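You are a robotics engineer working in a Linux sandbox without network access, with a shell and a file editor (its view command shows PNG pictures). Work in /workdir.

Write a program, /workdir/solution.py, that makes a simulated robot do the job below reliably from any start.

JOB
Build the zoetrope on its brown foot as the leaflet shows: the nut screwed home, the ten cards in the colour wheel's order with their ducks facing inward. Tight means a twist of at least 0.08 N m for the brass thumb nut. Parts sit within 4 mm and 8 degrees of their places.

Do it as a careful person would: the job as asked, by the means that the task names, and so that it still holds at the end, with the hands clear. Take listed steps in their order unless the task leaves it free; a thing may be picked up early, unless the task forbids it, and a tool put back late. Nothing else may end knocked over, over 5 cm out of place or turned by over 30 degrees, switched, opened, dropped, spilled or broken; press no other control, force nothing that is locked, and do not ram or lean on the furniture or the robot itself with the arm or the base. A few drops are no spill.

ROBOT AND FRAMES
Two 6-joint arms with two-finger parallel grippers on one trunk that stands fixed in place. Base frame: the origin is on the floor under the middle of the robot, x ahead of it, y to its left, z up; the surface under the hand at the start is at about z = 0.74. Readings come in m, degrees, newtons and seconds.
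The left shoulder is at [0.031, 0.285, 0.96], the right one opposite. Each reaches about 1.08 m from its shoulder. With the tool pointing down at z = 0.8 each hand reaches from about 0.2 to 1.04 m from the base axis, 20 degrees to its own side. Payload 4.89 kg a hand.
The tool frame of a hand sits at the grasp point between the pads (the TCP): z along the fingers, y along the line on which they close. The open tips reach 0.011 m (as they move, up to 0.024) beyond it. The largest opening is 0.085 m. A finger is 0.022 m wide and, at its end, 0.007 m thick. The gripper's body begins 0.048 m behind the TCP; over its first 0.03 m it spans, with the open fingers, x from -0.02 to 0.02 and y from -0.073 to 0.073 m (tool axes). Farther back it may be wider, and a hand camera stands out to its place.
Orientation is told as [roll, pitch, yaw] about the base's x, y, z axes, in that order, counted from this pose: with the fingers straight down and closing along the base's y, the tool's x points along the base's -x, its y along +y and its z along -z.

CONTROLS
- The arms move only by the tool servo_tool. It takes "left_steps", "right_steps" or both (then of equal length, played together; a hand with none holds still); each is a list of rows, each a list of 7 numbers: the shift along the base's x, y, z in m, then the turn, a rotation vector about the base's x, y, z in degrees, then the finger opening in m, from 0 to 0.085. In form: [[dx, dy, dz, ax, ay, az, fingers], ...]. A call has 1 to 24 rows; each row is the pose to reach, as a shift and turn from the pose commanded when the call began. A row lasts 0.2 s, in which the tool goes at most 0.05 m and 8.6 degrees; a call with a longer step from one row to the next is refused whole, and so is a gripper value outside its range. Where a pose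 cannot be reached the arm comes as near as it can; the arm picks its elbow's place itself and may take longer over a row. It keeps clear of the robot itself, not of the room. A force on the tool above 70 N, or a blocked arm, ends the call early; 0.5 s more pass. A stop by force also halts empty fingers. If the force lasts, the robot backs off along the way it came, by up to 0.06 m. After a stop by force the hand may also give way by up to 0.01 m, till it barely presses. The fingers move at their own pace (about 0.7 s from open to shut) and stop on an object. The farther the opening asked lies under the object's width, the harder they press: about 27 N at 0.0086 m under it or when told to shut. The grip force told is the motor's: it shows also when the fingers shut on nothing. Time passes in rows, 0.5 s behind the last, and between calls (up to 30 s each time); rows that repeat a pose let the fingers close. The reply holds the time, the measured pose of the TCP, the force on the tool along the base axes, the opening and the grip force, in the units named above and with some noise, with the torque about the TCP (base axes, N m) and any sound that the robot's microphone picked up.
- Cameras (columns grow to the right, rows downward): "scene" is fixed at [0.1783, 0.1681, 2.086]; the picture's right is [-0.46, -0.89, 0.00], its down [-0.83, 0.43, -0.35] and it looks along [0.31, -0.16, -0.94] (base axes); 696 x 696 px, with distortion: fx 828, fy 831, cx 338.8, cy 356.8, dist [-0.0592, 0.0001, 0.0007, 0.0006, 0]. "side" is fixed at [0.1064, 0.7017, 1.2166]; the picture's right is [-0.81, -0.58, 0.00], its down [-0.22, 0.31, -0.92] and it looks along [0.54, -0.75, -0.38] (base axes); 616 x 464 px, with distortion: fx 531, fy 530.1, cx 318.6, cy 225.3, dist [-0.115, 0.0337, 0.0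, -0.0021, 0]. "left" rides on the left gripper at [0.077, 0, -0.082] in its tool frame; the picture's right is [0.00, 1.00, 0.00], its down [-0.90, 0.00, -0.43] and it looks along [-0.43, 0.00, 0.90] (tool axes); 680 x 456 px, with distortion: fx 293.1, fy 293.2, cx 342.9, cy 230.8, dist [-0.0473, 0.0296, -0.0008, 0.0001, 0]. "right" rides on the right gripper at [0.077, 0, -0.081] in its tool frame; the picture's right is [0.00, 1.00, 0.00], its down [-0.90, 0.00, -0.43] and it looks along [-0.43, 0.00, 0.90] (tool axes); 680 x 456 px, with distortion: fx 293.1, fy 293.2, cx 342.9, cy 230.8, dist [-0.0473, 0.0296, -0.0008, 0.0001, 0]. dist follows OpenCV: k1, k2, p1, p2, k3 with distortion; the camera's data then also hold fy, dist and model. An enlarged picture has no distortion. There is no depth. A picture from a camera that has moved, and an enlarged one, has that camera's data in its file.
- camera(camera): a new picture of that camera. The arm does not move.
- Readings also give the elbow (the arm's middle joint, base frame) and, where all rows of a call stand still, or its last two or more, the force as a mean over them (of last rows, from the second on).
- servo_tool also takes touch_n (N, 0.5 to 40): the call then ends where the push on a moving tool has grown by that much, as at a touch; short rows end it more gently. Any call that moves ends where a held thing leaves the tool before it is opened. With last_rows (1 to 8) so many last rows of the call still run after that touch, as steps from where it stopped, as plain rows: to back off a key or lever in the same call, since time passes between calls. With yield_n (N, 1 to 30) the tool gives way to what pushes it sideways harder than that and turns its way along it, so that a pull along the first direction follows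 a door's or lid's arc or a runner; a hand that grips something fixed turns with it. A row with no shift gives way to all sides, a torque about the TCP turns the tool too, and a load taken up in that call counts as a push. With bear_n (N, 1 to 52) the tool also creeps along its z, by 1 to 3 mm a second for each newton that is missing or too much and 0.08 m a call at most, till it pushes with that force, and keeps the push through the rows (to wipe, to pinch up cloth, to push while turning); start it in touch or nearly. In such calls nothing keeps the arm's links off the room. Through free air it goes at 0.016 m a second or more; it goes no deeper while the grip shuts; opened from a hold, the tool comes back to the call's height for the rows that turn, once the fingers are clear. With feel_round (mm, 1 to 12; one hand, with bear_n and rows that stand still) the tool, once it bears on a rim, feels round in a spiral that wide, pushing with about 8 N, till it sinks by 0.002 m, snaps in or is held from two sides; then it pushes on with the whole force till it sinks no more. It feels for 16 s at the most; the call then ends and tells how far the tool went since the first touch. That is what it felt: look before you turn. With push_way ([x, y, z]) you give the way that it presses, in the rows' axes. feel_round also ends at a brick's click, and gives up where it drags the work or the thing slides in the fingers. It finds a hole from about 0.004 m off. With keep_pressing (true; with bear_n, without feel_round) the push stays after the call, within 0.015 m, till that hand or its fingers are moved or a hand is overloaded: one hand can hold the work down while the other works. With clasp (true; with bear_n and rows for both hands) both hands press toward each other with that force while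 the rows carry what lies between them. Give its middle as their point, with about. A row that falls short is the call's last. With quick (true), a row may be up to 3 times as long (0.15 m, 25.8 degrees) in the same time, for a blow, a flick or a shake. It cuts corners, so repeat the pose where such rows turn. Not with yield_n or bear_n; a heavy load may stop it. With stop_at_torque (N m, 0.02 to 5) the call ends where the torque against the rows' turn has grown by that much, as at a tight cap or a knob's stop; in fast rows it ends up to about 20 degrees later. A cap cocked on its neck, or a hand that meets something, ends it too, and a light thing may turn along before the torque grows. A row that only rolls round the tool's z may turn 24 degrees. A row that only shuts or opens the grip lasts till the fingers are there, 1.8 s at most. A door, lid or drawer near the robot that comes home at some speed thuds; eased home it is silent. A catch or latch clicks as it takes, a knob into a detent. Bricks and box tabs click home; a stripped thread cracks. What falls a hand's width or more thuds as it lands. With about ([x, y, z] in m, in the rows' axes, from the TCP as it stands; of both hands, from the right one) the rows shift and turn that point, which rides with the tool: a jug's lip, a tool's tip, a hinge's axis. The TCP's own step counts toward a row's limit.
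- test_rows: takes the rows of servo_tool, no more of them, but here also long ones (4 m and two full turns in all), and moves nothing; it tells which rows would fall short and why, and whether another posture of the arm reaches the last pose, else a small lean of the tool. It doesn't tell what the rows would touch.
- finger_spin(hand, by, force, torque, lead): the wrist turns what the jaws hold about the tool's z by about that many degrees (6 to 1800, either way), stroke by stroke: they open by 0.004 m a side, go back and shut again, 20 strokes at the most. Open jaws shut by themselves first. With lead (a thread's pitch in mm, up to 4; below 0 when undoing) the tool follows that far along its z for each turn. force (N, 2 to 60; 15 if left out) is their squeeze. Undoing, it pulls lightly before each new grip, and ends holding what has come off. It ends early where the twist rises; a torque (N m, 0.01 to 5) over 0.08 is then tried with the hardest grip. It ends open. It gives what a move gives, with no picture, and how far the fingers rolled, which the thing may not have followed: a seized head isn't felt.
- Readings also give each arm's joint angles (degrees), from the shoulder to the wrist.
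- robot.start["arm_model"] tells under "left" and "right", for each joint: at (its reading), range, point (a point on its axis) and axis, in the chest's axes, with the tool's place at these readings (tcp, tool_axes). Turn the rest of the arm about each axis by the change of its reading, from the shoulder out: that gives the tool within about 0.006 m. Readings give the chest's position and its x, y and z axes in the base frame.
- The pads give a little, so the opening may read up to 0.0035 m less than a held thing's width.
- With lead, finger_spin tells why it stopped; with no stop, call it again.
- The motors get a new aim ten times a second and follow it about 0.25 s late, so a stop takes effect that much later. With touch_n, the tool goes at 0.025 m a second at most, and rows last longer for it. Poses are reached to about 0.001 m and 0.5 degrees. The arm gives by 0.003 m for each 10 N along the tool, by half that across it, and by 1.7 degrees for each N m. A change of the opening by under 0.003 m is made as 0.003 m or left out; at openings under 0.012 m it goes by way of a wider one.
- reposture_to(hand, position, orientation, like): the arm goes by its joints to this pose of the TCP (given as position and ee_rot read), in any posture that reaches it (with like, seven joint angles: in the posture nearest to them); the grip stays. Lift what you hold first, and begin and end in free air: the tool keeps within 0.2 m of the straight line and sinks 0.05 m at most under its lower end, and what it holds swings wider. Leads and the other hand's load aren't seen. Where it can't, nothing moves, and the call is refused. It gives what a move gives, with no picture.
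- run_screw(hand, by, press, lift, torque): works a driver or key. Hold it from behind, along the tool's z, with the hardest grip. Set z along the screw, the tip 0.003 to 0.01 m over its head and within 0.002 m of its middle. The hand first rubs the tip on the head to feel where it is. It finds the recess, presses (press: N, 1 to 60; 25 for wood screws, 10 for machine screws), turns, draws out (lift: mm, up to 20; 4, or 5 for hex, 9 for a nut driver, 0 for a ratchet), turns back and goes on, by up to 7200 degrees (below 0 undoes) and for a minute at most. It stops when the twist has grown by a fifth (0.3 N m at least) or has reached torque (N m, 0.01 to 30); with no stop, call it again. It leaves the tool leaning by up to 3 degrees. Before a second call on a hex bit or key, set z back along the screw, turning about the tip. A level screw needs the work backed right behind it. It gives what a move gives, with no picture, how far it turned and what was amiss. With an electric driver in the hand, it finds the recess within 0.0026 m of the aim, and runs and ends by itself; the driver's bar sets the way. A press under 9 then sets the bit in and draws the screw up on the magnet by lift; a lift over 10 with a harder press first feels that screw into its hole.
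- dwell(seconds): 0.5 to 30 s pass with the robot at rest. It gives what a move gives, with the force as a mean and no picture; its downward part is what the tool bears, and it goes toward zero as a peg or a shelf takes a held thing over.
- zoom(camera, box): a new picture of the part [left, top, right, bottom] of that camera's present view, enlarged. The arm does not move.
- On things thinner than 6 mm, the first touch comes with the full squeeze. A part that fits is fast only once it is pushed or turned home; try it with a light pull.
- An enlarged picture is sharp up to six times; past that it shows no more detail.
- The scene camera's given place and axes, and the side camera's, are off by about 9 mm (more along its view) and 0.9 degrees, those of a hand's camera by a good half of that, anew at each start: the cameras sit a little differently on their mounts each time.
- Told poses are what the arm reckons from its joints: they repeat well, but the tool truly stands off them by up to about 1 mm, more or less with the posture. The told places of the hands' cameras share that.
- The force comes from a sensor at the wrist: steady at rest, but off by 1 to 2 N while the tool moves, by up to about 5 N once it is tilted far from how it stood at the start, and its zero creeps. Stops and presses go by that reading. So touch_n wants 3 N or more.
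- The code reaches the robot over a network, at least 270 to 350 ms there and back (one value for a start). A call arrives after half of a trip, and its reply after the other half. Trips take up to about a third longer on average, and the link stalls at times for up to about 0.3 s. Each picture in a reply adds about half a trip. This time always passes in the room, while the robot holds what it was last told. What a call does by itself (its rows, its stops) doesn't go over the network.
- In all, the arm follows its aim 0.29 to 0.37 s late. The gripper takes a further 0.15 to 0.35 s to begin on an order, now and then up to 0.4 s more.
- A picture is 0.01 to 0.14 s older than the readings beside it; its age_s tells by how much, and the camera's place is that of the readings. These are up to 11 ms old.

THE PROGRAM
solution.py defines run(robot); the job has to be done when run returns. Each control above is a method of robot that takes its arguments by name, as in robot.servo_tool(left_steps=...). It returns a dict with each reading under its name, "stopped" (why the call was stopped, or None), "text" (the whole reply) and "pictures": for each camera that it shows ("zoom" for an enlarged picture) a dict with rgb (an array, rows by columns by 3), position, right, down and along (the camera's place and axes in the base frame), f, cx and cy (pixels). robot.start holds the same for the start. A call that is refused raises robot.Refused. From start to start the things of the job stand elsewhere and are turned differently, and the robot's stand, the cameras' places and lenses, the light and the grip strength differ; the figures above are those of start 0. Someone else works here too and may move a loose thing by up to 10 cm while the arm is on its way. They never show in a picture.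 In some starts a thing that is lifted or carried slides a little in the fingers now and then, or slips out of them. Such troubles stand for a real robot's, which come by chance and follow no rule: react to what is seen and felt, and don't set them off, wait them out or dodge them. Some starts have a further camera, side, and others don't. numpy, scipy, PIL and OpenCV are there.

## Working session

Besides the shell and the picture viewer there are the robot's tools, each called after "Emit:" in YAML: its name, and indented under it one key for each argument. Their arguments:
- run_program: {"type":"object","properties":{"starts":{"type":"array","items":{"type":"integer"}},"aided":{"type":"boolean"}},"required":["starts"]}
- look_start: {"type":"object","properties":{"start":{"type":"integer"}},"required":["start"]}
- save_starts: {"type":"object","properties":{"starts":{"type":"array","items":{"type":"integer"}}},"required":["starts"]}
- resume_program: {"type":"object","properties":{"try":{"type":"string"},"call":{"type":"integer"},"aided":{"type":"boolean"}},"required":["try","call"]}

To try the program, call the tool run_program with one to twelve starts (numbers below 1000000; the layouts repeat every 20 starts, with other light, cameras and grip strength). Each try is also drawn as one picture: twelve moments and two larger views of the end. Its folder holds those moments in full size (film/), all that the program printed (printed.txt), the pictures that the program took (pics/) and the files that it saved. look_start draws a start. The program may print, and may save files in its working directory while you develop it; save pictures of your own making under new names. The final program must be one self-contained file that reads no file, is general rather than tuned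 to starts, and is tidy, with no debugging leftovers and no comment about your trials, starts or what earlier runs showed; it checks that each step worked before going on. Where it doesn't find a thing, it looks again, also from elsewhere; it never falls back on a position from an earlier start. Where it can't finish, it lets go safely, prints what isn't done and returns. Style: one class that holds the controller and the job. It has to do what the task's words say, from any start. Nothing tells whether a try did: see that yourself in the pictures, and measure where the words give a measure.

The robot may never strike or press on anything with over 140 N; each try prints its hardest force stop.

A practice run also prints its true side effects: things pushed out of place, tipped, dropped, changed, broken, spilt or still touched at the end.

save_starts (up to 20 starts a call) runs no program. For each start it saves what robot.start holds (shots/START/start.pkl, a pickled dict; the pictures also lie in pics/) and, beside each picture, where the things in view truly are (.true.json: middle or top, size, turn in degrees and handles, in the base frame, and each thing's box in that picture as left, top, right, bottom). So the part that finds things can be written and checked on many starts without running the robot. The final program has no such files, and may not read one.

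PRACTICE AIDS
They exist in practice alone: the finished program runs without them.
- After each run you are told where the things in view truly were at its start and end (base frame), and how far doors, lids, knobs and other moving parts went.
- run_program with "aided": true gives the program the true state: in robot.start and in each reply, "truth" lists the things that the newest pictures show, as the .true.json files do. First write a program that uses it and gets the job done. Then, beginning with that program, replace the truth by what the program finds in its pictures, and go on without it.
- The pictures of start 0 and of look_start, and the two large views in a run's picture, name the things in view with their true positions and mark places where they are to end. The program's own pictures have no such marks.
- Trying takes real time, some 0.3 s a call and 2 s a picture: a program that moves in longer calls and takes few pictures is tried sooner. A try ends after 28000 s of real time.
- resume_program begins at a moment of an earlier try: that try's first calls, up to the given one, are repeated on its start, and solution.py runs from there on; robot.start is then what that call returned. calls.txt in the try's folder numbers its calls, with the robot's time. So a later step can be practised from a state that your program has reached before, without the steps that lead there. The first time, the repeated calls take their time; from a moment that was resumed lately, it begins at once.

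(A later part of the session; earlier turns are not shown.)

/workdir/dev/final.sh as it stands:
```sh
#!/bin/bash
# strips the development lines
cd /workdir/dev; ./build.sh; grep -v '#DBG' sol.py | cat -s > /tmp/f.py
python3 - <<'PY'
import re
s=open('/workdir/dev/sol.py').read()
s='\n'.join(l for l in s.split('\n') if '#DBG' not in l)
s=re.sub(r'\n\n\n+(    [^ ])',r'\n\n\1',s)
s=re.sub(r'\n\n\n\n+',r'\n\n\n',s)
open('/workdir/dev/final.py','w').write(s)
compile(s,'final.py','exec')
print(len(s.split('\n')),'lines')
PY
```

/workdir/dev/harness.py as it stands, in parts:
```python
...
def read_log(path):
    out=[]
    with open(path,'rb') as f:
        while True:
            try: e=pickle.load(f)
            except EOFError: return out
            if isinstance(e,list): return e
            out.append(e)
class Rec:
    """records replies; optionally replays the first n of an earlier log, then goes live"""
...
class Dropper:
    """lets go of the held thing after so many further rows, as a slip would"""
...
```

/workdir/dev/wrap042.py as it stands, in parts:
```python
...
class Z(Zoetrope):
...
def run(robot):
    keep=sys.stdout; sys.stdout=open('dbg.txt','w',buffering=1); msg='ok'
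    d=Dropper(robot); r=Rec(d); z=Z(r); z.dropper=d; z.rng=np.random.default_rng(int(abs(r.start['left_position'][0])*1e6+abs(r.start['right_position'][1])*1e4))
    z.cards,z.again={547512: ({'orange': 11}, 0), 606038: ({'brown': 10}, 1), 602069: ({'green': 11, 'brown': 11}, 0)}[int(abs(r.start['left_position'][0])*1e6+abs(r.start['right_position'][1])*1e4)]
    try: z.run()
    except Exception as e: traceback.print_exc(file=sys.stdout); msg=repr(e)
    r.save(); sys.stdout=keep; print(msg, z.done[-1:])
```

```bash
cd /workdir/dev; ./final.sh; python3 /tmp/unused.py; awk 'length>120' final.py | head; cp final.py /workdir/solution.py; cp final.py final_043.py; rm -rf src_043; cp -r src src_043; grep -c DBG final.py; grep -n "print(" final.py; for s in 5315 5231 4225; do echo == $s; grep -E "ARM|WAITS|ROUND|card search|^plan (width|length|card)|gripped (width|length)|INJ|left the tool|ANOM|laid|standing|Stopped|built|real" /workdir/runs/042_start$s/dbg.txt | sed 's/stopped in row.*): //' | cut -c1-130; done
```

```text
2094 lines
unused top {'run'}
unused methods {'__init__'}
undefined self attrs set()
unused locals finder {'_scale'}
0
2086:                print("Stopped:", trouble)
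2089:        print("Not done: " + ", ".join(missing) if missing else "The zoetrope is built.")
== 5315
[220 490s] r standing {} | tcp [ -1.9   7.2 210.9] [ 0.1 -0.1 11.9] F [-0.1, 0.5, 1.1] w 0.0851
[229 514s] r STOP the held thing left the tool; the commanded pose is now the measured one | tcp [  42.3 -166.9  171.7] [83.3 -0.2
[230 515s] r ANOMALY red | tcp [  42.3 -166.9  171.8] [83.2 -0.2 -0. ] F [-0.4, 0.7, 0.8] w 0.018
[234 522s] r standing {} | tcp [-67.4  57.9 210.5] [90.3  0.2 12.1] F [-0.4, 0.7, 0.7] w 0.0848
   card search red [  48.7 -174.4   39.8] share 0.53
   card search red [  48.3 -174.6   38.2] share 0.53
plan card 4 ('right', array([87., -4., -0.]), 'cost 0.10 clear 23.8 spare 230')
plan card 72 ('right', array([87., -4., -0.]), 'cost 0.10 clear 23.8 spare 230')
[276 608s] l standing {} | tcp [ -0.3   2.6 212.2] [-0.1  0.3 11.6] F [0.2, 0.4, 0.2] w 0.0851
ARM orange 11
[297 652s] r STOP INJECTED drop | tcp [ -78.5 -180.9  171.6] [41.5 -1.2  0.4] F [-0.7, 0.7, 1.0] w 0.0
[298 654s] r ANOMALY orange | tcp [ -78.5 -180.9  171.6] [41.5 -1.2  0.4] F [-0.7, 0.6, 1.3] w 0.018
[302 660s] r standing {'red': (307, -0.5)} | tcp [-24.4  45.3 210.6] [44.9  0.  11.5] F [-0.7, 0.8, 1.2] w 0.0848
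   card search orange [ -85.1 -224.7   50.4] share 0.55
   card search orange [ -85.3 -224.3   50.7] share 0.62
plan card 4 ('right', array([66.,  1., -0.]), 'cost 10.71 clear -0.2 spare 346')
plan width 984 ('right', array([-24.,   0.,  46.]), 'cost 6.21 clear 2.2 spare 179')
[337 741s] r gripped width | tcp [ -75.9 -229.2   98.7] [-24.2   0.5  45.5] F [0.0, 0.8, 1.4] w 0.036
[341 752s] r ROUND True | tcp [-210.3  149.3  209.8] [-23.8   0.5  45.5] F [-0.2, 0.7, 1.2] w 0.036
plan width 792 ('right', array([ 45.,  -0., -38.]), 'cost 3.62 clear 17.2 spare 335')
[343 761s] r laid down [-120.  180.    0.] | tcp [-153.3  147.1   25. ] [ 44.9  -0.2 -38.1] F [0.5, -0.1, 1.9] w 0.036
   card search orange [-118.7  181.5    2.6] share 0.96
plan width 12 ('left', array([45., -0., 15.]), 'cost 0.35 clear 27.9 spare 331')
plan width 576 ('left', array([45., -0., 15.]), 'cost 0.35 clear 27.9 spare 331')
[365 812s] l gripped width | tcp [-102.2  198.8   24.6] [44.5 -0.2 14.9] F [-1.3, 1.4, 4.2] w 0.036
SOUND 368  0.0, 0.0], [0.0, 1.0, 0.0], [0.0, 0.0, 1.0]]|heard: thud|the held thing left the tool; the commanded pose is now the me
[368 819s] l STOP the held thing left the tool; the commanded pose is now the measured one | tcp [-102.   197.9  189.5] [44.6 -0.2
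   card search orange [-113.2  185.5    2.7] share 0.96
plan width 12 ('left', array([45., -0., 15.]), 'cost 0.34 clear 27.9 spare 328')
plan width 576 ('left', array([45., -0., 15.]), 'cost 0.34 clear 27.9 spare 328')
[388 866s] l gripped width | tcp [-96.2 202.8  24.7] [45.2 -0.2 14.9] F [0.0, 0.8, 4.2] w 0.0356
[405 908s] l standing {'red': (307, 0.0)} | tcp [-33.4  53.6 211.6] [60.   0.1 11.9] F [0.4, -0.3, -0.7] w 0.0851
[569 1225s] r standing {'red': (236, -0.5), 'orange': (200, 0.0), 'yellow': (164, 0.0), 'green': (128, 0.0), 'teal': (92, -0.5), '
[572 1228s] r standing {'red': (236, -0.5), 'orange': (200, 0.0), 'yellow': (164, 0.0), 'green': (128, 0.0), 'teal': (92, 0.0), 'b
[622 1321s] r standing {'red': (235, -0.5), 'orange': (199, 0.0), 'yellow': (163, 0.0), 'green': (127, 0.0), 'teal': (91, -0.5), '
The zoetrope is built.
real 1583 calls 624
== 5231
[99 216s] r STOP the held thing left the tool; the commanded pose is now the measured one | tcp [56.2 16.9 51.5] [15.   0.2 -0.4] 
[266 562s] r standing {} | tcp [ -7.7  -9.4 223. ] [-14.6   0.1  11.8] F [-0.7, 0.4, 0.0] w 0.0847
ARM brown 10
[417 861s] r STOP INJECTED drop | tcp [ -40.4 -149.3  171.9] [48.5 -1.   0.2] F [-0.2, 0.5, 0.4] w 0.0
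[418 863s] r ANOMALY brown | tcp [ -40.4 -149.3  171.9] [48.5 -1.   0.2] F [-0.3, 0.4, 0.5] w 0.018
[422 869s] r standing {'red': (199, -0.5), 'orange': (163, -0.5), 'yellow': (127, -0.5), 'green': (91, -0.5), 'teal': (55, 0.0), '
   card search brown [ -87.7 -188.1   18.1] share 0.75
   card search brown [ -88.  -187.8   18.4] share 0.73
plan width 578 ('right', array([ 25.,  -0., -15.]), 'cost 3.30 clear 13.5 spare 317')
[457 943s] r gripped width | tcp [ -85.8 -186.4   41.3] [ 25.6  -0.2 -15.4] F [-0.9, -0.5, 7.0] w 0.036
ARM round
[461 955s] r STOP INJECTED drop | tcp [-209.2   33.5  209.7] [ 25.4   0.  -15.4] F [0.2, -0.4, 0.2] w 0.0326
[461 955s] r ROUND False | tcp [-209.2   33.5  209.7] [ 25.4   0.  -15.4] F [0.2, -0.4, 0.2] w 0.0326
   card search brown [-206.7  -30.5  -14. ] share 0.74
   card search brown [-206.7  -30.8  -13.5] share 0.75
plan width 12 ('left', array([29.,  0., 15.]), 'cost 16.15 clear -1.7 spare 207')
plan width 486 ('right', array([29.,  0., 15.]), 'cost 3.68 clear 27.9 spare 258')
[497 1031s] r gripped width | tcp [-234.9  -46.5    9.4] [28.5 -0.1 15. ] F [-1.4, -0.3, 8.5] w 0.036
[499 1035s] r STOP the held thing left the tool; the commanded pose is now the measured one | tcp [-232.3  -46.1  116.9] [28.6  0.
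[499 1035s] r ROUND False | tcp [-232.3  -46.1  116.9] [28.6  0.  15. ] F [-0.4, -0.3, -0.2] w 0.0316
   card search brown [-205.1  -32.   -13.7] share 0.80
   card search brown [-205.1  -31.7  -13.4] share 0.76
plan width 12 ('left', array([29., -0., 15.]), 'cost 20.72 clear -3.1 spare 206')
plan width 472 ('right', array([29., -0., 15.]), 'cost 3.67 clear 27.9 spare 257')
[534 1108s] r gripped width | tcp [-232.8  -47.     9.2] [29.1 -0.  14.6] F [0.9, 1.9, 4.4] w 0.036
[537 1116s] r ROUND True | tcp [-209.2  150.1  209.8] [29.3 -0.  14.9] F [-0.1, 0.3, -0.1] w 0.036
plan width 792 ('right', array([90., -0., 15.]), 'cost 3.48 clear 13.2 spare 63')
[539 1124s] r laid down [-120.  180.    0.] | tcp [-119.8  148.7   25.4] [90.1  0.  14.9] F [0.3, 0.7, 0.8] w 0.036
   card search brown [-119.4  179.4    2.1] share 0.81
plan width 12 ('left', array([-89.,  -0., -15.]), 'cost 0.45 clear 27.9 spare 306')
plan width 576 ('left', array([-89.,  -0., -15.]), 'cost 0.45 clear 27.9 spare 306')
[562 1177s] l gripped width | tcp [-119.   202.9   25.1] [-89.3   0.2 -14.9] F [2.4, 1.1, 2.7] w 0.036
[579 1218s] l standing {'red': (199, -0.5), 'orange': (163, -0.5), 'yellow': (127, -0.5), 'green': (91, -0.5), 'teal': (55, 0.0), 
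[617 1287s] r standing {'red': (235, 0.0), 'orange': (199, 0.0), 'yellow': (163, 0.0), 'green': (127, 0.0), 'teal': (91, -0.5), 'b
[620 1290s] r standing {'red': (235, 0.0), 'orange': (199, 0.0), 'yellow': (163, 0.0), 'green': (127, 0.0), 'teal': (91, -0.5), 'b
[671 1381s] r standing {'red': (235, 0.0), 'orange': (199, 0.0), 'yellow': (163, 0.0), 'green': (127, -0.5), 'teal': (91, -0.5), '
The zoetrope is built.
real 1698 calls 673
== 4225
[221 502s] r standing {} | tcp [ -1.6   1.6 201.9] [-0.1 -0.1 12.1] F [-0.4, 0.0, 0.0] w 0.0846
ARM green 11
[286 643s] r STOP INJECTED drop | tcp [ -78.2 -125.3  171.7] [41.6 -1.   0.2] F [-0.9, -0.9, -1.1] w 0.0
[287 645s] r ANOMALY green | tcp [ -78.2 -125.3  171.7] [41.6 -1.   0.2] F [-0.3, -1.0, -1.3] w 0.0179
[291 651s] r standing {'red': (17, 0.0), 'orange': (341, 0.0), 'yellow': (305, 0.0)} | tcp [-19.2  43.  201.4] [44.9  0.1 11.7] F 
   card search green [ -83.3 -139.1   52. ] share 0.62
   card search green [ -83.2 -138.4   50.5] share 0.54
plan card 4 ('right', array([53.,  0.,  0.]), 'cost 0.12 clear 26.7 spare 258')
plan card 72 ('right', array([53.,  0.,  0.]), 'cost 0.12 clear 26.7 spare 258')
[333 739s] l standing {'red': (17, 0.5), 'orange': (341, 0.5), 'yellow': (305, 0.5)} | tcp [-24.8  44.  222. ] [60.   0.  12.2] F 
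ARM brown 11
[438 952s] r STOP INJECTED drop | tcp [ -43.7 -138.5  172.5] [41.5 -0.9 -0. ] F [-0.4, -0.8, -1.4] w 0.0
[439 954s] r ANOMALY brown | tcp [ -43.8 -138.6  171.9] [41.5 -0.9 -0. ] F [-0.1, 0.0, -1.9] w 0.0179
[443 960s] r standing {'red': (198, -0.5), 'orange': (162, -0.5), 'yellow': (126, 0.0), 'green': (90, 0.0), 'teal': (54, 0.0), 'bl
   card search brown [  -3.3 -182.1   16.5] share 0.71
   card search brown [  -2.6 -182.2   16.4] share 0.69
plan width 12 ('left', array([-33.,   0., -30.]), 'cost 2.17 clear 10.9 spare 30')
plan width 576 ('left', array([-33.,   0., -30.]), 'cost 2.17 clear 10.9 spare 30')
[478 1038s] l gripped width | tcp [ -13.3 -174.6   40.3] [-33.3   0.2 -30.1] F [-1.3, 1.1, 2.7] w 0.0359
[481 1048s] l ROUND True | tcp [-210.   150.8  209.7] [-33.2   0.2 -30. ] F [-1.2, 1.1, -0.2] w 0.0359
[495 1080s] l standing {'red': (198, -0.5), 'orange': (162, -0.5), 'yellow': (126, 0.0), 'green': (90, 0.0), 'teal': (54, 0.0), 'b
[533 1153s] r standing {'red': (235, 0.0), 'orange': (199, 0.0), 'yellow': (163, 0.0), 'green': (127, 0.0), 'teal': (91, -0.5), 'b
[536 1156s] r standing {'red': (235, 0.0), 'orange': (199, 0.0), 'yellow': (163, 0.0), 'green': (127, 0.0), 'teal': (91, -0.5), 'b
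[547 1178s] r standing {'red': (235, 0.0), 'orange': (199, 0.0), 'yellow': (163, -2.5), 'green': (127, 0.5), 'teal': (91, 0.0), 'b
[615 1315s] r standing {'red': (235, -4.0), 'orange': (199, -4.0), 'yellow': (163, 0.0), 'green': (127, 0.0), 'teal': (91, -0.5), 
The zoetrope is built.
real 1520 calls 617
```

```bash
cd /workdir/dev; tail -7 wrap037r.py; python3 - <<'E'
import sys; sys.path.insert(0,'/workdir/dev')
from harness import *
L=read_log('/workdir/runs/041_start5315/log.pkl')
for k in range(303,311): print(k,L[k][0],L[k][2].get('time_s'))
s=open('/workdir/dev/wrap042.py').read()
a=s.index("    d=Dropper(robot)"); b=s.index("    try: z.run()")
s=s[:a]+"    d=Dropper(robot); r=Rec(d,'/workdir/runs/041_start5315/log.pkl',307); z=Z(r); z.dropper=d; z.cards={}; z.again=0\n"+s[b:]
open('/workdir/dev/wrap043r.py','w').write(s)
E
sed -n 303,312p /workdir/runs/041_start5315/calls.txt; cp wrap043r.py /workdir/solution.py
```

```text
def run(robot):
    keep=sys.stdout; sys.stdout=open('dbg.txt','w',buffering=1); msg='ok'
    d=Dropper(robot); r=Rec(d,'/workdir/runs/036_start4203/log.pkl',666); z=Z(r); z.dropper=d; z.rng=np.random.default_rng(int(abs(r.start['left_position'][0])*1e6+abs(r.start['right_position'][1])*1e4))
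    z.cards=[str(c) for c in z.rng.permutation(list(COLOURS))[:2]]; z.knock=str(z.rng.choice(list(COLOURS)[3:9])); z.drops={str(z.rng.choice(['bead','washer','nut','disc','band'])):1}; print(z.cards,z.knock,z.drops)
    try: z.run()
    except Exception as e: traceback.print_exc(file=sys.stdout); msg=repr(e)
    r.save(); sys.stdout=keep; print(msg, z.done[-1:])
303 zoom None
304 servo_tool 653.8
305 zoom None
306 zoom None
307 servo_tool 674.1
308 servo_tool 676.3
309 zoom None
310 servo_tool 680.6
303 649.4 s zoom
304 650.0 s zoom
305 653.8 s servo_tool
306 654.1 s zoom
307 654.7 s zoom
308 674.1 s servo_tool
309 676.3 s servo_tool
310 676.7 s zoom
311 680.6 s servo_tool
312 682.2 s servo_tool
```

```bash
cd /workdir/dev; sed -i 's/log.pkl.,307)/log.pkl'"'"',306)/' wrap043r.py; grep -n "306" wrap043r.py; cp wrap043r.py /workdir/solution.py
```

```text
39:    d=Dropper(robot); r=Rec(d,'/workdir/runs/041_start5315/log.pkl',306); z=Z(r); z.dropper=d; z.cards={}; z.again=0
```

Emit:
resume_program:
  try: "041_start5315"
  call: 307
  aided: true

```text
start 5315: the program ran to its end; ended at 1382 s after 351 calls; force stops 0; side effects: none; picture: runs/043_start5315/film.png
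truly, at the start (base frame, m): bearing bead middle [0.815, -0.215, 0.763], turned -109.0 degrees; drum disc middle [0.61, 0.18, 0.776], turned -90.0 degrees; picture card middle [0.73, -0.19, 0.796], turned -90.0 degrees; picture card middle [0.58, -0.31, 0.796], turned -90.0 degrees; picture card middle [0.73, -0.31, 0.796], turned -90.0 degrees; picture card middle [0.58, -0.19, 0.796], turned -90.0 degrees; picture card middle [0.655, -0.28, 0.796], turned -90.0 degrees; picture card middle [0.655, -0.16, 0.796], turned -90.0 degrees; picture card middle [0.73, -0.25, 0.796], turned -90.0 degrees; picture card middle [0.58, -0.25, 0.796], turned -90.0 degrees; picture card middle [0.655, -0.22, 0.796], turned -90.0 degrees; picture card middle [0.655, -0.34, 0.796], turned -90.0 degrees; drum band middle [0.853, 0.311, 0.767], turned 107.0 degrees; thick washer middle [0.665, -0.099, 0.76], turned 5.0 degrees; brass thumb nut middle [0.8, 0.173, 0.763], turned 49.0 degrees; zoetrope foot middle [0.62, -0.015, 0.807], turned -90.0 degrees
truly, at the end (base frame, m): bearing bead middle [0.62, -0.016, 0.789], turned 77.0 degrees; drum disc middle [0.62, -0.015, 0.816], turned -73.0 degrees; picture card middle [0.657, -0.07, 0.836], turned -146.0 degrees; picture card middle [0.618, -0.081, 0.836], turned 178.0 degrees; picture card middle [0.58, -0.066, 0.837], turned 143.0 degrees; picture card middle [0.557, -0.034, 0.836], turned 107.0 degrees; picture card middle [0.558, 0.007, 0.836], turned 71.0 degrees; picture card middle [0.582, 0.039, 0.836], turned 34.0 degrees; picture card middle [0.621, 0.05, 0.836], turned -1.0 degrees; picture card middle [0.66, 0.037, 0.836], turned -37.0 degrees; picture card middle [0.683, 0.004, 0.836], turned -73.0 degrees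; picture card middle [0.68, -0.037, 0.836], turned -109.0 degrees; drum band middle [0.62, -0.015, 0.823], turned 27.0 degrees; thick washer middle [0.62, -0.016, 0.84], turned -69.0 degrees; brass thumb nut middle [0.62, -0.016, 0.852], turned 53.0 degrees; orange t-shirt middle [0.694, 0.557, 0.778], its own corners (two of the hem, then the upper outer ends) [[0.65, 0.572, 0.745], [0.705, 0.575, 0.745], [0.793, 0.576, 0.745], [0.649, 0.506, 0.745]], the middle of its top edge [0.723, 0.555, 0.801], 19% lying open
ok ['white']
```

```bash
cd /workdir/dev; cp final.py /workdir/solution.py; grep -E "ARM|WAITS|ROUND|card search|^plan (width|length|card)|gripped (width|length)|INJ|left the tool|ANOM|laid|standing|slot misses|pinched|Stopped|built|real|Error" /workdir/runs/043_start5315/dbg.txt | sed 's/stopped in row.*): //' | cut -c1-200
```

```text
[215 475s] r standing {} | tcp [ -1.5   6.8 211.2] [ 0.2 -0.1 11.8] F [-0.5, -0.1, 0.9] w 0.0851
[241 536s] r STOP INJECTED drop | tcp [ -78.1 -181.4  171.5] [41.5 -1.1  0.2] F [-0.5, 0.2, 0.6] w 0.0
[242 538s] r ANOMALY orange | tcp [ -78.1 -181.4  171.5] [41.5 -1.1  0.2] F [-0.4, -0.1, 0.9] w 0.018
   slot misses [0.09 0.64 1.61]
[246 544s] r standing {'red': (306, -4.5)} | tcp [-24.   45.6 211.4] [44.8  0.  12. ] F [0.0, 0.4, 0.7] w 0.0851
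   card search orange [ -32.4 -224.2   19.4] share 0.27
   card search orange [ -60.4 -230.4   27.5] share 0.29
   card search orange [ -56.9 -228.1   17.9] share 0.52
   card search orange [ -57.2 -228.4   18.4] share 0.61
plan width 12 ('left', array([-32.,   0., -15.]), 'cost 45.45 clear -10.4 spare 119')
plan width 576 ('right', array([-32.,   0., -15.]), 'cost 30.01 clear -5.2 spare 376')
[306 654s] r WAITS orange | tcp [  22.7 -274.9  166.8] [154.2  -0.    0.1] F [-0.7, 0.7, 1.6] w 0.0851
   slot misses [0.06 0.63 1.54]
[309 688s] r standing {'red': (306, -4.5)} | tcp [-115.    21.7  211. ] [150.1  -0.2  11.9] F [-0.1, -0.2, 0.8] w 0.0851
[315 704s] r pinched 306 | tcp [-22.7 -51.6 125.4] [36.  -1.9  0.1] F [-0.7, -0.2, 1.7] w 0.0023
   slot misses [0.09 0.67 1.65]
[322 716s] r standing {'red': (341, -4.5)} | tcp [-52.8  57.7 212.3] [75.1 -0.4 11.9] F [-0.3, 0.6, 0.9] w 0.0851
   slot misses [1.44 4.86 5.61]
[471 1010s] r standing {'red': (235, 0.0), 'yellow': (163, 0.0), 'green': (127, 0.0), 'teal': (91, -0.5), 'blue': (55, 0.0), 'purple': (19, 0.5), 'pink': (343, -4.5), 'brown': (307, -4.0), 'white': (2
[477 1023s] r pinched 235 | tcp [-95.5 -52.1 125.6] [-35.   -2.   -0.1] F [-0.2, -0.3, 1.2] w 0.0023
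   slot misses [1.77 5.   5.38]
[484 1037s] r standing {'red': (305, -4.5), 'yellow': (233, 0.0), 'green': (197, 0.5), 'teal': (161, 0.0), 'blue': (125, 0.0), 'purple': (89, 0.0), 'pink': (53, -0.5), 'brown': (17, -5.0), 'white': (3
   card search orange [ -57.3 -228.3   17.8] share 0.66
   card search orange [ -57.2 -228.1   17.1] share 0.63
plan width 12 ('left', array([-33.,   0., -15.]), 'cost 1.47 clear 16.4 spare 137')
plan width 576 ('left', array([-33.,   0., -15.]), 'cost 1.47 clear 16.4 spare 137')
[519 1115s] l gripped width | tcp [ -77.  -214.5   40.7] [-33.1   0.1 -15. ] F [-0.1, -0.9, 2.0] w 0.036
[522 1125s] l ROUND True | tcp [-210.2  149.   209.6] [-33.1  -0.1 -15. ] F [0.2, -0.7, -0.5] w 0.036
   slot misses [1.53 5.   5.45]
[536 1157s] l standing {'red': (304, -4.0), 'yellow': (232, 0.0), 'green': (196, 0.0), 'teal': (160, 0.0), 'blue': (124, 0.0), 'purple': (88, 0.0), 'pink': (52, 0.0), 'brown': (16, -4.5), 'white': (34
   slot misses [1.72 5.57 5.84]
[554 1189s] r standing {'red': (305, -4.0), 'orange': (269, 0.0), 'yellow': (233, 0.0), 'green': (197, 0.0), 'teal': (161, -0.5), 'blue': (125, -0.5), 'purple': (89, -0.5), 'pink': (53, -0.5), 'brown'
   slot misses [1.76 5.51 5.8 ]
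[557 1193s] r standing {'red': (305, -4.0), 'orange': (269, 0.0), 'yellow': (233, 0.0), 'green': (197, 0.0), 'teal': (161, -0.5), 'blue': (125, 0.0), 'purple': (89, -0.5), 'pink': (53, -0.5), 'brown':
[567 1216s] l STOP the held thing left the tool; the commanded pose is now the measured one | tcp [105.7 339.4 178.3] [42.6  7.9  5.7] F [-0.6, 0.5, 0.7] w 0.0
   slot misses [1.79 5.53 5.9 ]
[655 1377s] r standing {'red': (304, 0.0), 'orange': (268, 0.0), 'yellow': (232, -3.5), 'green': (196, 0.0), 'teal': (160, -0.5), 'blue': (124, -0.5), 'purple': (88, -0.5), 'pink': (52, -0.5), 'brown'
The zoetrope is built.
real 620 calls 657
```

```bash
cd /workdir; cmp solution.py dev/final.py && echo final; cat > /tmp/chk.py <<'E'
import sys,re,numpy as np
E
```

```text
final
```

Emit:
run_program:
  starts: [6010,6031,6052,6073,6094,6115,6136,6157,6178,6199]

```text
start 6010: the program ran to its end; ended at 1092 s after 531 calls; force stops 0; side effects: none; picture: runs/044_start6010/film.png
truly, at the start (base frame, m): bearing bead middle [0.925, 0.077, 0.763], turned 65.0 degrees; drum disc middle [0.654, 0.111, 0.776], turned 156.0 degrees; picture card middle [0.83, -0.24, 0.796], turned -90.0 degrees; picture card middle [0.68, -0.36, 0.796], turned -90.0 degrees; picture card middle [0.83, -0.36, 0.796], turned -90.0 degrees; picture card middle [0.68, -0.24, 0.796], turned -90.0 degrees; picture card middle [0.755, -0.33, 0.796], turned -90.0 degrees; picture card middle [0.755, -0.21, 0.796], turned -90.0 degrees; picture card middle [0.83, -0.3, 0.796], turned -90.0 degrees; picture card middle [0.68, -0.3, 0.796], turned -90.0 degrees; picture card middle [0.755, -0.27, 0.796], turned -90.0 degrees; picture card middle [0.755, -0.39, 0.796], turned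 -90.0 degrees; drum band middle [0.9, 0.256, 0.768], turned -13.0 degrees; thick washer middle [0.935, -0.242, 0.76], turned -62.0 degrees; brass thumb nut middle [0.934, 0.012, 0.763], turned -85.0 degrees; zoetrope foot middle [0.72, -0.065, 0.807], turned -90.0 degrees
truly, at the end (base frame, m): bearing bead middle [0.721, -0.064, 0.789], turned 98.0 degrees; drum disc middle [0.72, -0.064, 0.816], turned 109.0 degrees; picture card middle [0.682, -0.118, 0.836], turned 145.0 degrees; picture card middle [0.658, -0.085, 0.836], turned 109.0 degrees; picture card middle [0.657, -0.044, 0.836], turned 73.0 degrees; picture card middle [0.681, -0.011, 0.836], turned 37.0 degrees; picture card middle [0.72, 0.002, 0.836], turned 0.0 degrees; picture card middle [0.758, -0.01, 0.836], turned -35.0 degrees; picture card middle [0.783, -0.043, 0.836], turned -71.0 degrees; picture card middle [0.783, -0.084, 0.836], turned -108.0 degrees; picture card middle [0.76, -0.117, 0.836], turned -144.0 degrees; picture card middle [0.721, -0.128, 0.836], turned -179.0 degrees; drum band middle [0.72, -0.064, 0.823], turned -87.0 degrees; thick washer middle [0.72, -0.064, 0.84], turned -90.0 degrees; brass thumb nut middle [0.72, -0.064, 0.852], turned -88.0 degrees; orange t-shirt middle [0.794, 0.507, 0.778], its own corners (two of the hem, then the upper outer ends) [[0.75, 0.522, 0.745], [0.805, 0.525, 0.745], [0.893, 0.526, 0.745], [0.749, 0.456, 0.745]], the middle of its top edge [0.823, 0.505, 0.801], 19% lying open
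The zoetrope is built.

start 6031: the program ran to its end; ended at 890 s after 449 calls; force stops 0; side effects: none; picture: runs/044_start6031/film.png
truly, at the start (base frame, m): bearing bead middle [0.86, -0.144, 0.763], turned 127.0 degrees; drum disc middle [0.664, 0.172, 0.776], turned -175.0 degrees; picture card middle [0.83, -0.19, 0.796], turned -90.0 degrees; picture card middle [0.68, -0.31, 0.796], turned -90.0 degrees; picture card middle [0.83, -0.31, 0.796], turned -90.0 degrees; picture card middle [0.68, -0.19, 0.796], turned -90.0 degrees; picture card middle [0.755, -0.28, 0.796], turned -90.0 degrees; picture card middle [0.755, -0.16, 0.796], turned -90.0 degrees; picture card middle [0.83, -0.25, 0.796], turned -90.0 degrees; picture card middle [0.68, -0.25, 0.796], turned -90.0 degrees; picture card middle [0.755, -0.22, 0.796], turned -90.0 degrees; picture card middle [0.755, -0.34, 0.796], turned -90.0 degrees; drum band middle [0.928, 0.309, 0.768], turned 169.0 degrees; thick washer middle [0.836, 0.002, 0.76], turned -112.0 degrees; brass thumb nut middle [0.907, -0.224, 0.763], turned -112.0 degrees; zoetrope foot middle [0.72, -0.015, 0.807], turned -90.0 degrees
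truly, at the end (base frame, m): bearing bead middle [0.721, -0.016, 0.789], turned -11.0 degrees; drum disc middle [0.72, -0.016, 0.816], turned 145.0 degrees; picture card middle [0.682, -0.069, 0.836], turned 145.0 degrees; picture card middle [0.658, -0.037, 0.836], turned 109.0 degrees; picture card middle [0.657, 0.004, 0.836], turned 73.0 degrees; picture card middle [0.681, 0.037, 0.836], turned 37.0 degrees; picture card middle [0.72, 0.05, 0.836], turned 0.0 degrees; picture card middle [0.758, 0.038, 0.836], turned -35.0 degrees; picture card middle [0.783, 0.006, 0.836], turned -71.0 degrees; picture card middle [0.783, -0.035, 0.836], turned -107.0 degrees; picture card middle [0.76, -0.069, 0.836], turned -143.0 degrees; picture card middle [0.721, -0.081, 0.836], turned -179.0 degrees; drum band middle [0.722, -0.015, 0.823], turned 99.0 degrees; thick washer middle [0.72, -0.016, 0.84], turned -3.0 degrees; brass thumb nut middle [0.72, -0.016, 0.852], turned -27.0 degrees; orange t-shirt middle [0.794, 0.557, 0.778], its own corners (two of the hem, then the upper outer ends) [[0.75, 0.572, 0.745], [0.805, 0.575, 0.745], [0.893, 0.576, 0.745], [0.749, 0.505, 0.745]], the middle of its top edge [0.824, 0.555, 0.801], 19% lying open
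The zoetrope is built.

start 6052: the program ran to its end; ended at 882 s after 449 calls; force stops 0; side effects: none; picture: runs/044_start6052/film.png
truly, at the start (base frame, m): bearing bead middle [0.842, -0.056, 0.763], turned 94.0 degrees; drum disc middle [0.556, 0.232, 0.776], turned 73.0 degrees; picture card middle [0.73, -0.14, 0.796], turned -90.0 degrees; picture card middle [0.58, -0.26, 0.796], turned -90.0 degrees; picture card middle [0.73, -0.26, 0.796], turned -90.0 degrees; picture card middle [0.58, -0.14, 0.796], turned -90.0 degrees; picture card middle [0.655, -0.23, 0.796], turned -90.0 degrees; picture card middle [0.655, -0.11, 0.796], turned -90.0 degrees; picture card middle [0.73, -0.2, 0.796], turned -90.0 degrees; picture card middle [0.58, -0.2, 0.796], turned -90.0 degrees; picture card middle [0.655, -0.17, 0.796], turned -90.0 degrees; picture card middle [0.655, -0.29, 0.796], turned -90.0 degrees; drum band middle [0.76, 0.335, 0.768], turned -90.0 degrees; thick washer middle [0.731, -0.035, 0.76], turned 173.0 degrees; brass thumb nut middle [0.721, 0.164, 0.763], turned 37.0 degrees; zoetrope foot middle [0.62, 0.035, 0.807], turned -90.0 degrees
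truly, at the end (base frame, m): bearing bead middle [0.621, 0.035, 0.789], turned 168.0 degrees; drum disc middle [0.62, 0.035, 0.816], turned 0.0 degrees; picture card middle [0.582, -0.017, 0.836], turned 144.0 degrees; picture card middle [0.557, 0.015, 0.836], turned 108.0 degrees; picture card middle [0.557, 0.056, 0.836], turned 72.0 degrees; picture card middle [0.581, 0.089, 0.836], turned 36.0 degrees; picture card middle [0.62, 0.102, 0.836], turned 0.0 degrees; picture card middle [0.659, 0.089, 0.836], turned -36.0 degrees; picture card middle [0.683, 0.056, 0.836], turned -72.0 degrees; picture card middle [0.681, 0.016, 0.836], turned -108.0 degrees; picture card middle [0.659, -0.018, 0.836], turned -144.0 degrees; picture card middle [0.62, -0.029, 0.836], turned -180.0 degrees; drum band middle [0.621, 0.036, 0.823], turned -116.0 degrees; thick washer middle [0.62, 0.035, 0.84], turned 157.0 degrees; brass thumb nut middle [0.62, 0.035, 0.852], turned 32.0 degrees; orange t-shirt middle [0.694, 0.607, 0.778], its own corners (two of the hem, then the upper outer ends) [[0.65, 0.622, 0.745], [0.705, 0.625, 0.745], [0.793, 0.626, 0.745], [0.649, 0.555, 0.745]], the middle of its top edge [0.724, 0.605, 0.801], 19% lying open
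The zoetrope is built.

start 6073: the program ran to its end; ended at 1038 s after 497 calls; force stops 0; side effects: none; picture: runs/044_start6073/film.png
truly, at the start (base frame, m): bearing bead middle [0.711, -0.1, 0.763], turned -124.0 degrees; drum disc middle [0.54, 0.179, 0.776], turned 106.0 degrees; picture card middle [0.73, -0.19, 0.796], turned -90.0 degrees; picture card middle [0.58, -0.31, 0.796], turned -90.0 degrees; picture card middle [0.73, -0.31, 0.796], turned -90.0 degrees; picture card middle [0.58, -0.19, 0.796], turned -90.0 degrees; picture card middle [0.655, -0.28, 0.796], turned -90.0 degrees; picture card middle [0.655, -0.16, 0.796], turned -90.0 degrees; picture card middle [0.73, -0.25, 0.796], turned -90.0 degrees; picture card middle [0.58, -0.25, 0.796], turned -90.0 degrees; picture card middle [0.655, -0.22, 0.796], turned -90.0 degrees; picture card middle [0.655, -0.34, 0.796], turned -90.0 degrees; drum band middle [0.831, 0.292, 0.768], turned -92.0 degrees; thick washer middle [0.836, 0.112, 0.76], turned -178.0 degrees; brass thumb nut middle [0.772, -0.134, 0.763], turned 30.0 degrees; zoetrope foot middle [0.62, -0.015, 0.807], turned -90.0 degrees
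truly, at the end (base frame, m): bearing bead middle [0.621, -0.014, 0.789], turned -12.0 degrees; drum disc middle [0.621, -0.014, 0.816], turned 39.0 degrees; picture card middle [0.585, -0.07, 0.836], turned 147.0 degrees; picture card middle [0.559, -0.038, 0.836], turned 111.0 degrees; picture card middle [0.555, 0.003, 0.836], turned 75.0 degrees; picture card middle [0.579, 0.037, 0.836], turned 39.0 degrees; picture card middle [0.617, 0.052, 0.836], turned 3.0 degrees; picture card middle [0.656, 0.039, 0.836], turned -33.0 degrees; picture card middle [0.683, 0.009, 0.836], turned -69.0 degrees; picture card middle [0.682, -0.031, 0.836], turned -105.0 degrees; picture card middle [0.662, -0.066, 0.836], turned -141.0 degrees; picture card middle [0.624, -0.078, 0.836], turned -177.0 degrees; drum band middle [0.559, 0.165, 0.768], turned -122.0 degrees; thick washer middle [0.621, -0.014, 0.84], turned 129.0 degrees; brass thumb nut middle [0.62, -0.014, 0.852], turned 47.0 degrees; orange t-shirt middle [0.694, 0.557, 0.778], its own corners (two of the hem, then the upper outer ends) [[0.65, 0.572, 0.745], [0.705, 0.575, 0.745], [0.793, 0.576, 0.745], [0.649, 0.505, 0.745]], the middle of its top edge [0.724, 0.555, 0.801], 19% lying open
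Stopped: the band would not go over the cards
Not done: band

start 6094: the program ran to its end; ended at 980 s after 468 calls; force stops 0; side effects: none; picture: runs/044_start6094/film.png
truly, at the start (base frame, m): bearing bead middle [0.679, -0.046, 0.763], turned 43.0 degrees; drum disc middle [0.505, 0.194, 0.776], turned -122.0 degrees; picture card middle [0.68, -0.19, 0.796], turned -90.0 degrees; picture card middle [0.53, -0.31, 0.796], turned -90.0 degrees; picture card middle [0.68, -0.31, 0.796], turned -90.0 degrees; picture card middle [0.53, -0.19, 0.796], turned -90.0 degrees; picture card middle [0.605, -0.28, 0.796], turned -90.0 degrees; picture card middle [0.605, -0.16, 0.796], turned -90.0 degrees; picture card middle [0.68, -0.25, 0.796], turned -90.0 degrees; picture card middle [0.53, -0.25, 0.796], turned -90.0 degrees; picture card middle [0.605, -0.22, 0.796], turned -90.0 degrees; picture card middle [0.605, -0.34, 0.796], turned -90.0 degrees; drum band middle [0.765, 0.328, 0.766], turned -60.0 degrees; thick washer middle [0.663, 0.074, 0.76], turned 68.0 degrees; brass thumb nut middle [0.765, -0.227, 0.763], turned 83.0 degrees; zoetrope foot middle [0.57, -0.015, 0.807], turned -90.0 degrees
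truly, at the end (base frame, m): bearing bead middle [0.571, -0.014, 0.789], turned 123.0 degrees; drum disc middle [0.571, -0.014, 0.816], turned 180.0 degrees; picture card middle [0.533, -0.066, 0.836], turned 144.0 degrees; picture card middle [0.509, -0.034, 0.836], turned 108.0 degrees; picture card middle [0.51, 0.006, 0.836], turned 72.0 degrees; picture card middle [0.532, 0.04, 0.836], turned 36.0 degrees; picture card middle [0.571, 0.052, 0.836], turned 0.0 degrees; picture card middle [0.61, 0.04, 0.836], turned -35.0 degrees; picture card middle [0.634, 0.006, 0.836], turned -72.0 degrees; picture card middle [0.631, -0.034, 0.836], turned -108.0 degrees; picture card middle [0.61, -0.067, 0.836], turned -144.0 degrees; picture card middle [0.571, -0.078, 0.836], turned 180.0 degrees; drum band middle [0.571, -0.013, 0.823], turned -21.0 degrees; thick washer middle [0.57, -0.014, 0.84], turned -12.0 degrees; brass thumb nut middle [0.571, -0.014, 0.852], turned 114.0 degrees; orange t-shirt middle [0.644, 0.557, 0.778], its own corners (two of the hem, then the upper outer ends) [[0.6, 0.572, 0.745], [0.655, 0.575, 0.745], [0.743, 0.576, 0.745], [0.599, 0.505, 0.745]], the middle of its top edge [0.674, 0.555, 0.801], 19% lying open
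The zoetrope is built.

start 6115: the program ran to its end; ended at 1010 s after 486 calls; force stops 0; side effects: none; picture: runs/044_start6115/film.png
truly, at the start (base frame, m): bearing bead middle [0.815, -0.215, 0.763], turned -109.0 degrees; drum disc middle [0.61, 0.18, 0.776], turned -90.0 degrees; picture card middle [0.73, -0.19, 0.796], turned -90.0 degrees; picture card middle [0.58, -0.31, 0.796], turned -90.0 degrees; picture card middle [0.73, -0.31, 0.796], turned -90.0 degrees; picture card middle [0.58, -0.19, 0.796], turned -90.0 degrees; picture card middle [0.655, -0.28, 0.796], turned -90.0 degrees; picture card middle [0.655, -0.16, 0.796], turned -90.0 degrees; picture card middle [0.73, -0.25, 0.796], turned -90.0 degrees; picture card middle [0.58, -0.25, 0.796], turned -90.0 degrees; picture card middle [0.655, -0.22, 0.796], turned -90.0 degrees; picture card middle [0.655, -0.34, 0.796], turned -90.0 degrees; drum band middle [0.853, 0.311, 0.767], turned 107.0 degrees; thick washer middle [0.665, -0.099, 0.76], turned 5.0 degrees; brass thumb nut middle [0.8, 0.173, 0.763], turned 49.0 degrees; zoetrope foot middle [0.62, -0.015, 0.807], turned -90.0 degrees
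truly, at the end (base frame, m): bearing bead middle [0.621, -0.015, 0.789], turned -49.0 degrees; drum disc middle [0.62, -0.015, 0.816], turned -145.0 degrees; picture card middle [0.581, -0.068, 0.836], turned 143.0 degrees; picture card middle [0.557, -0.035, 0.836], turned 107.0 degrees; picture card middle [0.558, 0.006, 0.836], turned 71.0 degrees; picture card middle [0.583, 0.037, 0.836], turned 35.0 degrees; picture card middle [0.621, 0.051, 0.836], turned -1.0 degrees; picture card middle [0.659, 0.036, 0.836], turned -37.0 degrees; picture card middle [0.683, 0.005, 0.836], turned -72.0 degrees; picture card middle [0.681, -0.035, 0.836], turned -109.0 degrees; picture card middle [0.659, -0.069, 0.836], turned -145.0 degrees; picture card middle [0.62, -0.081, 0.836], turned 179.0 degrees; drum band middle [0.621, -0.015, 0.823], turned 34.0 degrees; thick washer middle [0.62, -0.015, 0.84], turned -141.0 degrees; brass thumb nut middle [0.621, -0.015, 0.852], turned 43.0 degrees; orange t-shirt middle [0.694, 0.557, 0.778], its own corners (two of the hem, then the upper outer ends) [[0.65, 0.572, 0.745], [0.705, 0.575, 0.745], [0.793, 0.576, 0.745], [0.649, 0.505, 0.745]], the middle of its top edge [0.724, 0.555, 0.801], 19% lying open
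The zoetrope is built.

start 6136: the program ran to its end; ended at 1072 s after 534 calls; force stops 0; side effects: none; picture: runs/044_start6136/film.png
truly, at the start (base frame, m): bearing bead middle [0.837, -0.064, 0.763], turned 9.0 degrees; drum disc middle [0.51, 0.131, 0.775], turned -62.0 degrees; picture card middle [0.73, -0.24, 0.796], turned -90.0 degrees; picture card middle [0.58, -0.36, 0.796], turned -90.0 degrees; picture card middle [0.73, -0.36, 0.796], turned -90.0 degrees; picture card middle [0.58, -0.24, 0.796], turned -90.0 degrees; picture card middle [0.655, -0.33, 0.796], turned -90.0 degrees; picture card middle [0.655, -0.21, 0.796], turned -90.0 degrees; picture card middle [0.73, -0.3, 0.796], turned -90.0 degrees; picture card middle [0.58, -0.3, 0.796], turned -90.0 degrees; picture card middle [0.655, -0.27, 0.796], turned -90.0 degrees; picture card middle [0.655, -0.39, 0.796], turned -90.0 degrees; drum band middle [0.787, 0.268, 0.768], turned 51.0 degrees; thick washer middle [0.744, -0.141, 0.76], turned 110.0 degrees; brass thumb nut middle [0.822, 0.058, 0.763], turned 46.0 degrees; zoetrope foot middle [0.62, -0.065, 0.807], turned -90.0 degrees
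truly, at the end (base frame, m): bearing bead middle [0.621, -0.066, 0.789], turned 62.0 degrees; drum disc middle [0.621, -0.066, 0.816], turned -108.0 degrees; picture card middle [0.581, -0.119, 0.836], turned 144.0 degrees; picture card middle [0.558, -0.086, 0.836], turned 108.0 degrees; picture card middle [0.56, -0.046, 0.836], turned 72.0 degrees; picture card middle [0.582, -0.012, 0.836], turned 35.0 degrees; picture card middle [0.621, 0.0, 0.836], turned -1.0 degrees; picture card middle [0.66, -0.013, 0.836], turned -36.0 degrees; picture card middle [0.684, -0.046, 0.836], turned -72.0 degrees; picture card middle [0.681, -0.086, 0.836], turned -108.0 degrees; picture card middle [0.659, -0.12, 0.836], turned -144.0 degrees; picture card middle [0.62, -0.13, 0.836], turned 180.0 degrees; drum band middle [0.621, -0.065, 0.823], turned -24.0 degrees; thick washer middle [0.62, -0.066, 0.84], turned 148.0 degrees; brass thumb nut middle [0.62, -0.066, 0.852], turned 37.0 degrees; orange t-shirt middle [0.694, 0.507, 0.778], its own corners (two of the hem, then the upper outer ends) [[0.65, 0.522, 0.745], [0.705, 0.525, 0.745], [0.793, 0.526, 0.745], [0.649, 0.455, 0.745]], the middle of its top edge [0.724, 0.505, 0.801], 19% lying open
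The zoetrope is built.

start 6157: the program ran to its end; ended at 1010 s after 505 calls; force stops 0; side effects: none; picture: runs/044_start6157/film.png
truly, at the start (base frame, m): bearing bead middle [0.755, -0.01, 0.763], turned -90.0 degrees; drum disc middle [0.66, 0.18, 0.776], turned -90.0 degrees; picture card middle [0.78, -0.19, 0.796], turned -90.0 degrees; picture card middle [0.63, -0.31, 0.796], turned -90.0 degrees; picture card middle [0.78, -0.31, 0.796], turned -90.0 degrees; picture card middle [0.63, -0.19, 0.796], turned -90.0 degrees; picture card middle [0.705, -0.28, 0.796], turned -90.0 degrees; picture card middle [0.705, -0.16, 0.796], turned -90.0 degrees; picture card middle [0.78, -0.25, 0.796], turned -90.0 degrees; picture card middle [0.63, -0.25, 0.796], turned -90.0 degrees; picture card middle [0.705, -0.22, 0.796], turned -90.0 degrees; picture card middle [0.705, -0.34, 0.796], turned -90.0 degrees; drum band middle [0.81, 0.285, 0.768], turned -90.0 degrees; thick washer middle [0.862, -0.102, 0.76], turned 136.0 degrees; brass thumb nut middle [0.882, -0.161, 0.763], turned -160.0 degrees; zoetrope foot middle [0.67, -0.015, 0.807], turned -90.0 degrees
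truly, at the end (base frame, m): bearing bead middle [0.671, -0.016, 0.789], turned 149.0 degrees; drum disc middle [0.671, -0.015, 0.816], turned -144.0 degrees; picture card middle [0.632, -0.069, 0.836], turned 145.0 degrees; picture card middle [0.608, -0.036, 0.836], turned 108.0 degrees; picture card middle [0.608, 0.005, 0.836], turned 72.0 degrees; picture card middle [0.632, 0.038, 0.836], turned 36.0 degrees; picture card middle [0.671, 0.051, 0.836], turned 0.0 degrees; picture card middle [0.709, 0.038, 0.836], turned -36.0 degrees; picture card middle [0.733, 0.005, 0.836], turned -72.0 degrees; picture card middle [0.734, -0.036, 0.836], turned -108.0 degrees; picture card middle [0.71, -0.069, 0.836], turned -144.0 degrees; picture card middle [0.671, -0.082, 0.836], turned -180.0 degrees; drum band middle [0.671, -0.016, 0.823], turned -111.0 degrees; thick washer middle [0.671, -0.016, 0.84], turned 87.0 degrees; brass thumb nut middle [0.671, -0.016, 0.852], turned -145.0 degrees; orange t-shirt middle [0.744, 0.557, 0.778], its own corners (two of the hem, then the upper outer ends) [[0.7, 0.572, 0.745], [0.755, 0.575, 0.745], [0.843, 0.576, 0.745], [0.699, 0.506, 0.745]], the middle of its top edge [0.773, 0.555, 0.801], 19% lying open
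The zoetrope is built.

start 6178: the program ran to its end; ended at 947 s after 457 calls; force stops 0; side effects: none; picture: runs/044_start6178/film.png
truly, at the start (base frame, m): bearing bead middle [0.951, 0.074, 0.763], turned -139.0 degrees; drum disc middle [0.657, 0.133, 0.775], turned -98.0 degrees; picture card middle [0.88, -0.24, 0.796], turned -90.0 degrees; picture card middle [0.73, -0.36, 0.796], turned -90.0 degrees; picture card middle [0.88, -0.36, 0.796], turned -90.0 degrees; picture card middle [0.73, -0.24, 0.796], turned -90.0 degrees; picture card middle [0.805, -0.33, 0.796], turned -90.0 degrees; picture card middle [0.805, -0.21, 0.796], turned -90.0 degrees; picture card middle [0.88, -0.3, 0.796], turned -90.0 degrees; picture card middle [0.73, -0.3, 0.796], turned -90.0 degrees; picture card middle [0.805, -0.27, 0.796], turned -90.0 degrees; picture card middle [0.805, -0.39, 0.796], turned -90.0 degrees; drum band middle [0.98, 0.261, 0.768], turned 65.0 degrees; thick washer middle [0.9, 0.081, 0.76], turned 88.0 degrees; brass thumb nut middle [0.915, -0.14, 0.763], turned 139.0 degrees; zoetrope foot middle [0.77, -0.065, 0.807], turned -90.0 degrees
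truly, at the end (base frame, m): bearing bead middle [0.771, -0.065, 0.789], turned 2.0 degrees; drum disc middle [0.771, -0.065, 0.816], turned -142.0 degrees; picture card middle [0.734, -0.12, 0.836], turned 146.0 degrees; picture card middle [0.709, -0.087, 0.836], turned 110.0 degrees; picture card middle [0.707, -0.047, 0.836], turned 74.0 degrees; picture card middle [0.73, -0.013, 0.836], turned 38.0 degrees; picture card middle [0.769, 0.001, 0.836], turned 2.0 degrees; picture card middle [0.808, -0.01, 0.836], turned -34.0 degrees; picture card middle [0.833, -0.043, 0.836], turned -70.0 degrees; picture card middle [0.834, -0.083, 0.836], turned -106.0 degrees; picture card middle [0.81, -0.116, 0.836], turned -142.0 degrees; picture card middle [0.773, -0.131, 0.836], turned -178.0 degrees; drum band middle [0.771, -0.064, 0.823], turned 0.0 degrees; thick washer middle [0.771, -0.065, 0.84], turned 62.0 degrees; brass thumb nut middle [0.771, -0.065, 0.852], turned 146.0 degrees; orange t-shirt middle [0.844, 0.507, 0.778], its own corners (two of the hem, then the upper outer ends) [[0.8, 0.522, 0.745], [0.855, 0.525, 0.745], [0.943, 0.526, 0.745], [0.799, 0.455, 0.745]], the middle of its top edge [0.874, 0.505, 0.801], 19% lying open
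The zoetrope is built.

start 6199: the program ran to its end; ended at 1186 s after 570 calls; force stops 0; side effects: none; picture: runs/044_start6199/film.png
truly, at the start (base frame, m): bearing bead middle [0.836, 0.054, 0.763], turned -143.0 degrees; drum disc middle [0.605, 0.126, 0.776], turned -42.0 degrees; picture card middle [0.78, -0.24, 0.796], turned -90.0 degrees; picture card middle [0.63, -0.36, 0.796], turned -90.0 degrees; picture card middle [0.78, -0.36, 0.796], turned -90.0 degrees; picture card middle [0.63, -0.24, 0.796], turned -90.0 degrees; picture card middle [0.705, -0.33, 0.796], turned -90.0 degrees; picture card middle [0.705, -0.21, 0.796], turned -90.0 degrees; picture card middle [0.78, -0.3, 0.796], turned -90.0 degrees; picture card middle [0.63, -0.3, 0.796], turned -90.0 degrees; picture card middle [0.705, -0.27, 0.796], turned -90.0 degrees; picture card middle [0.705, -0.39, 0.796], turned -90.0 degrees; drum band middle [0.9, 0.261, 0.767], turned -101.0 degrees; thick washer middle [0.865, -0.088, 0.76], turned 144.0 degrees; brass thumb nut middle [0.78, -0.142, 0.763], turned 0.0 degrees; zoetrope foot middle [0.67, -0.065, 0.807], turned -90.0 degrees
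truly, at the end (base frame, m): bearing bead middle [0.671, -0.065, 0.789], turned -119.0 degrees; drum disc middle [0.671, -0.065, 0.816], turned -72.0 degrees; picture card middle [0.632, -0.118, 0.836], turned 144.0 degrees; picture card middle [0.608, -0.085, 0.836], turned 108.0 degrees; picture card middle [0.608, -0.044, 0.836], turned 72.0 degrees; picture card middle [0.631, -0.011, 0.836], turned 36.0 degrees; picture card middle [0.67, 0.001, 0.836], turned 0.0 degrees; picture card middle [0.709, -0.011, 0.836], turned -36.0 degrees; picture card middle [0.733, -0.044, 0.836], turned -72.0 degrees; picture card middle [0.734, -0.085, 0.836], turned -108.0 degrees; picture card middle [0.71, -0.118, 0.836], turned -144.0 degrees; picture card middle [0.671, -0.132, 0.836], turned -180.0 degrees; drum band middle [0.671, -0.065, 0.823], turned 164.0 degrees; thick washer middle [0.67, -0.065, 0.84], turned 129.0 degrees; brass thumb nut middle [0.67, -0.065, 0.852], turned 88.0 degrees; orange t-shirt middle [0.744, 0.507, 0.778], its own corners (two of the hem, then the upper outer ends) [[0.7, 0.522, 0.745], [0.755, 0.525, 0.745], [0.843, 0.526, 0.745], [0.699, 0.455, 0.745]], the middle of its top edge [0.774, 0.505, 0.801], 19% lying open
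The zoetrope is built.
```

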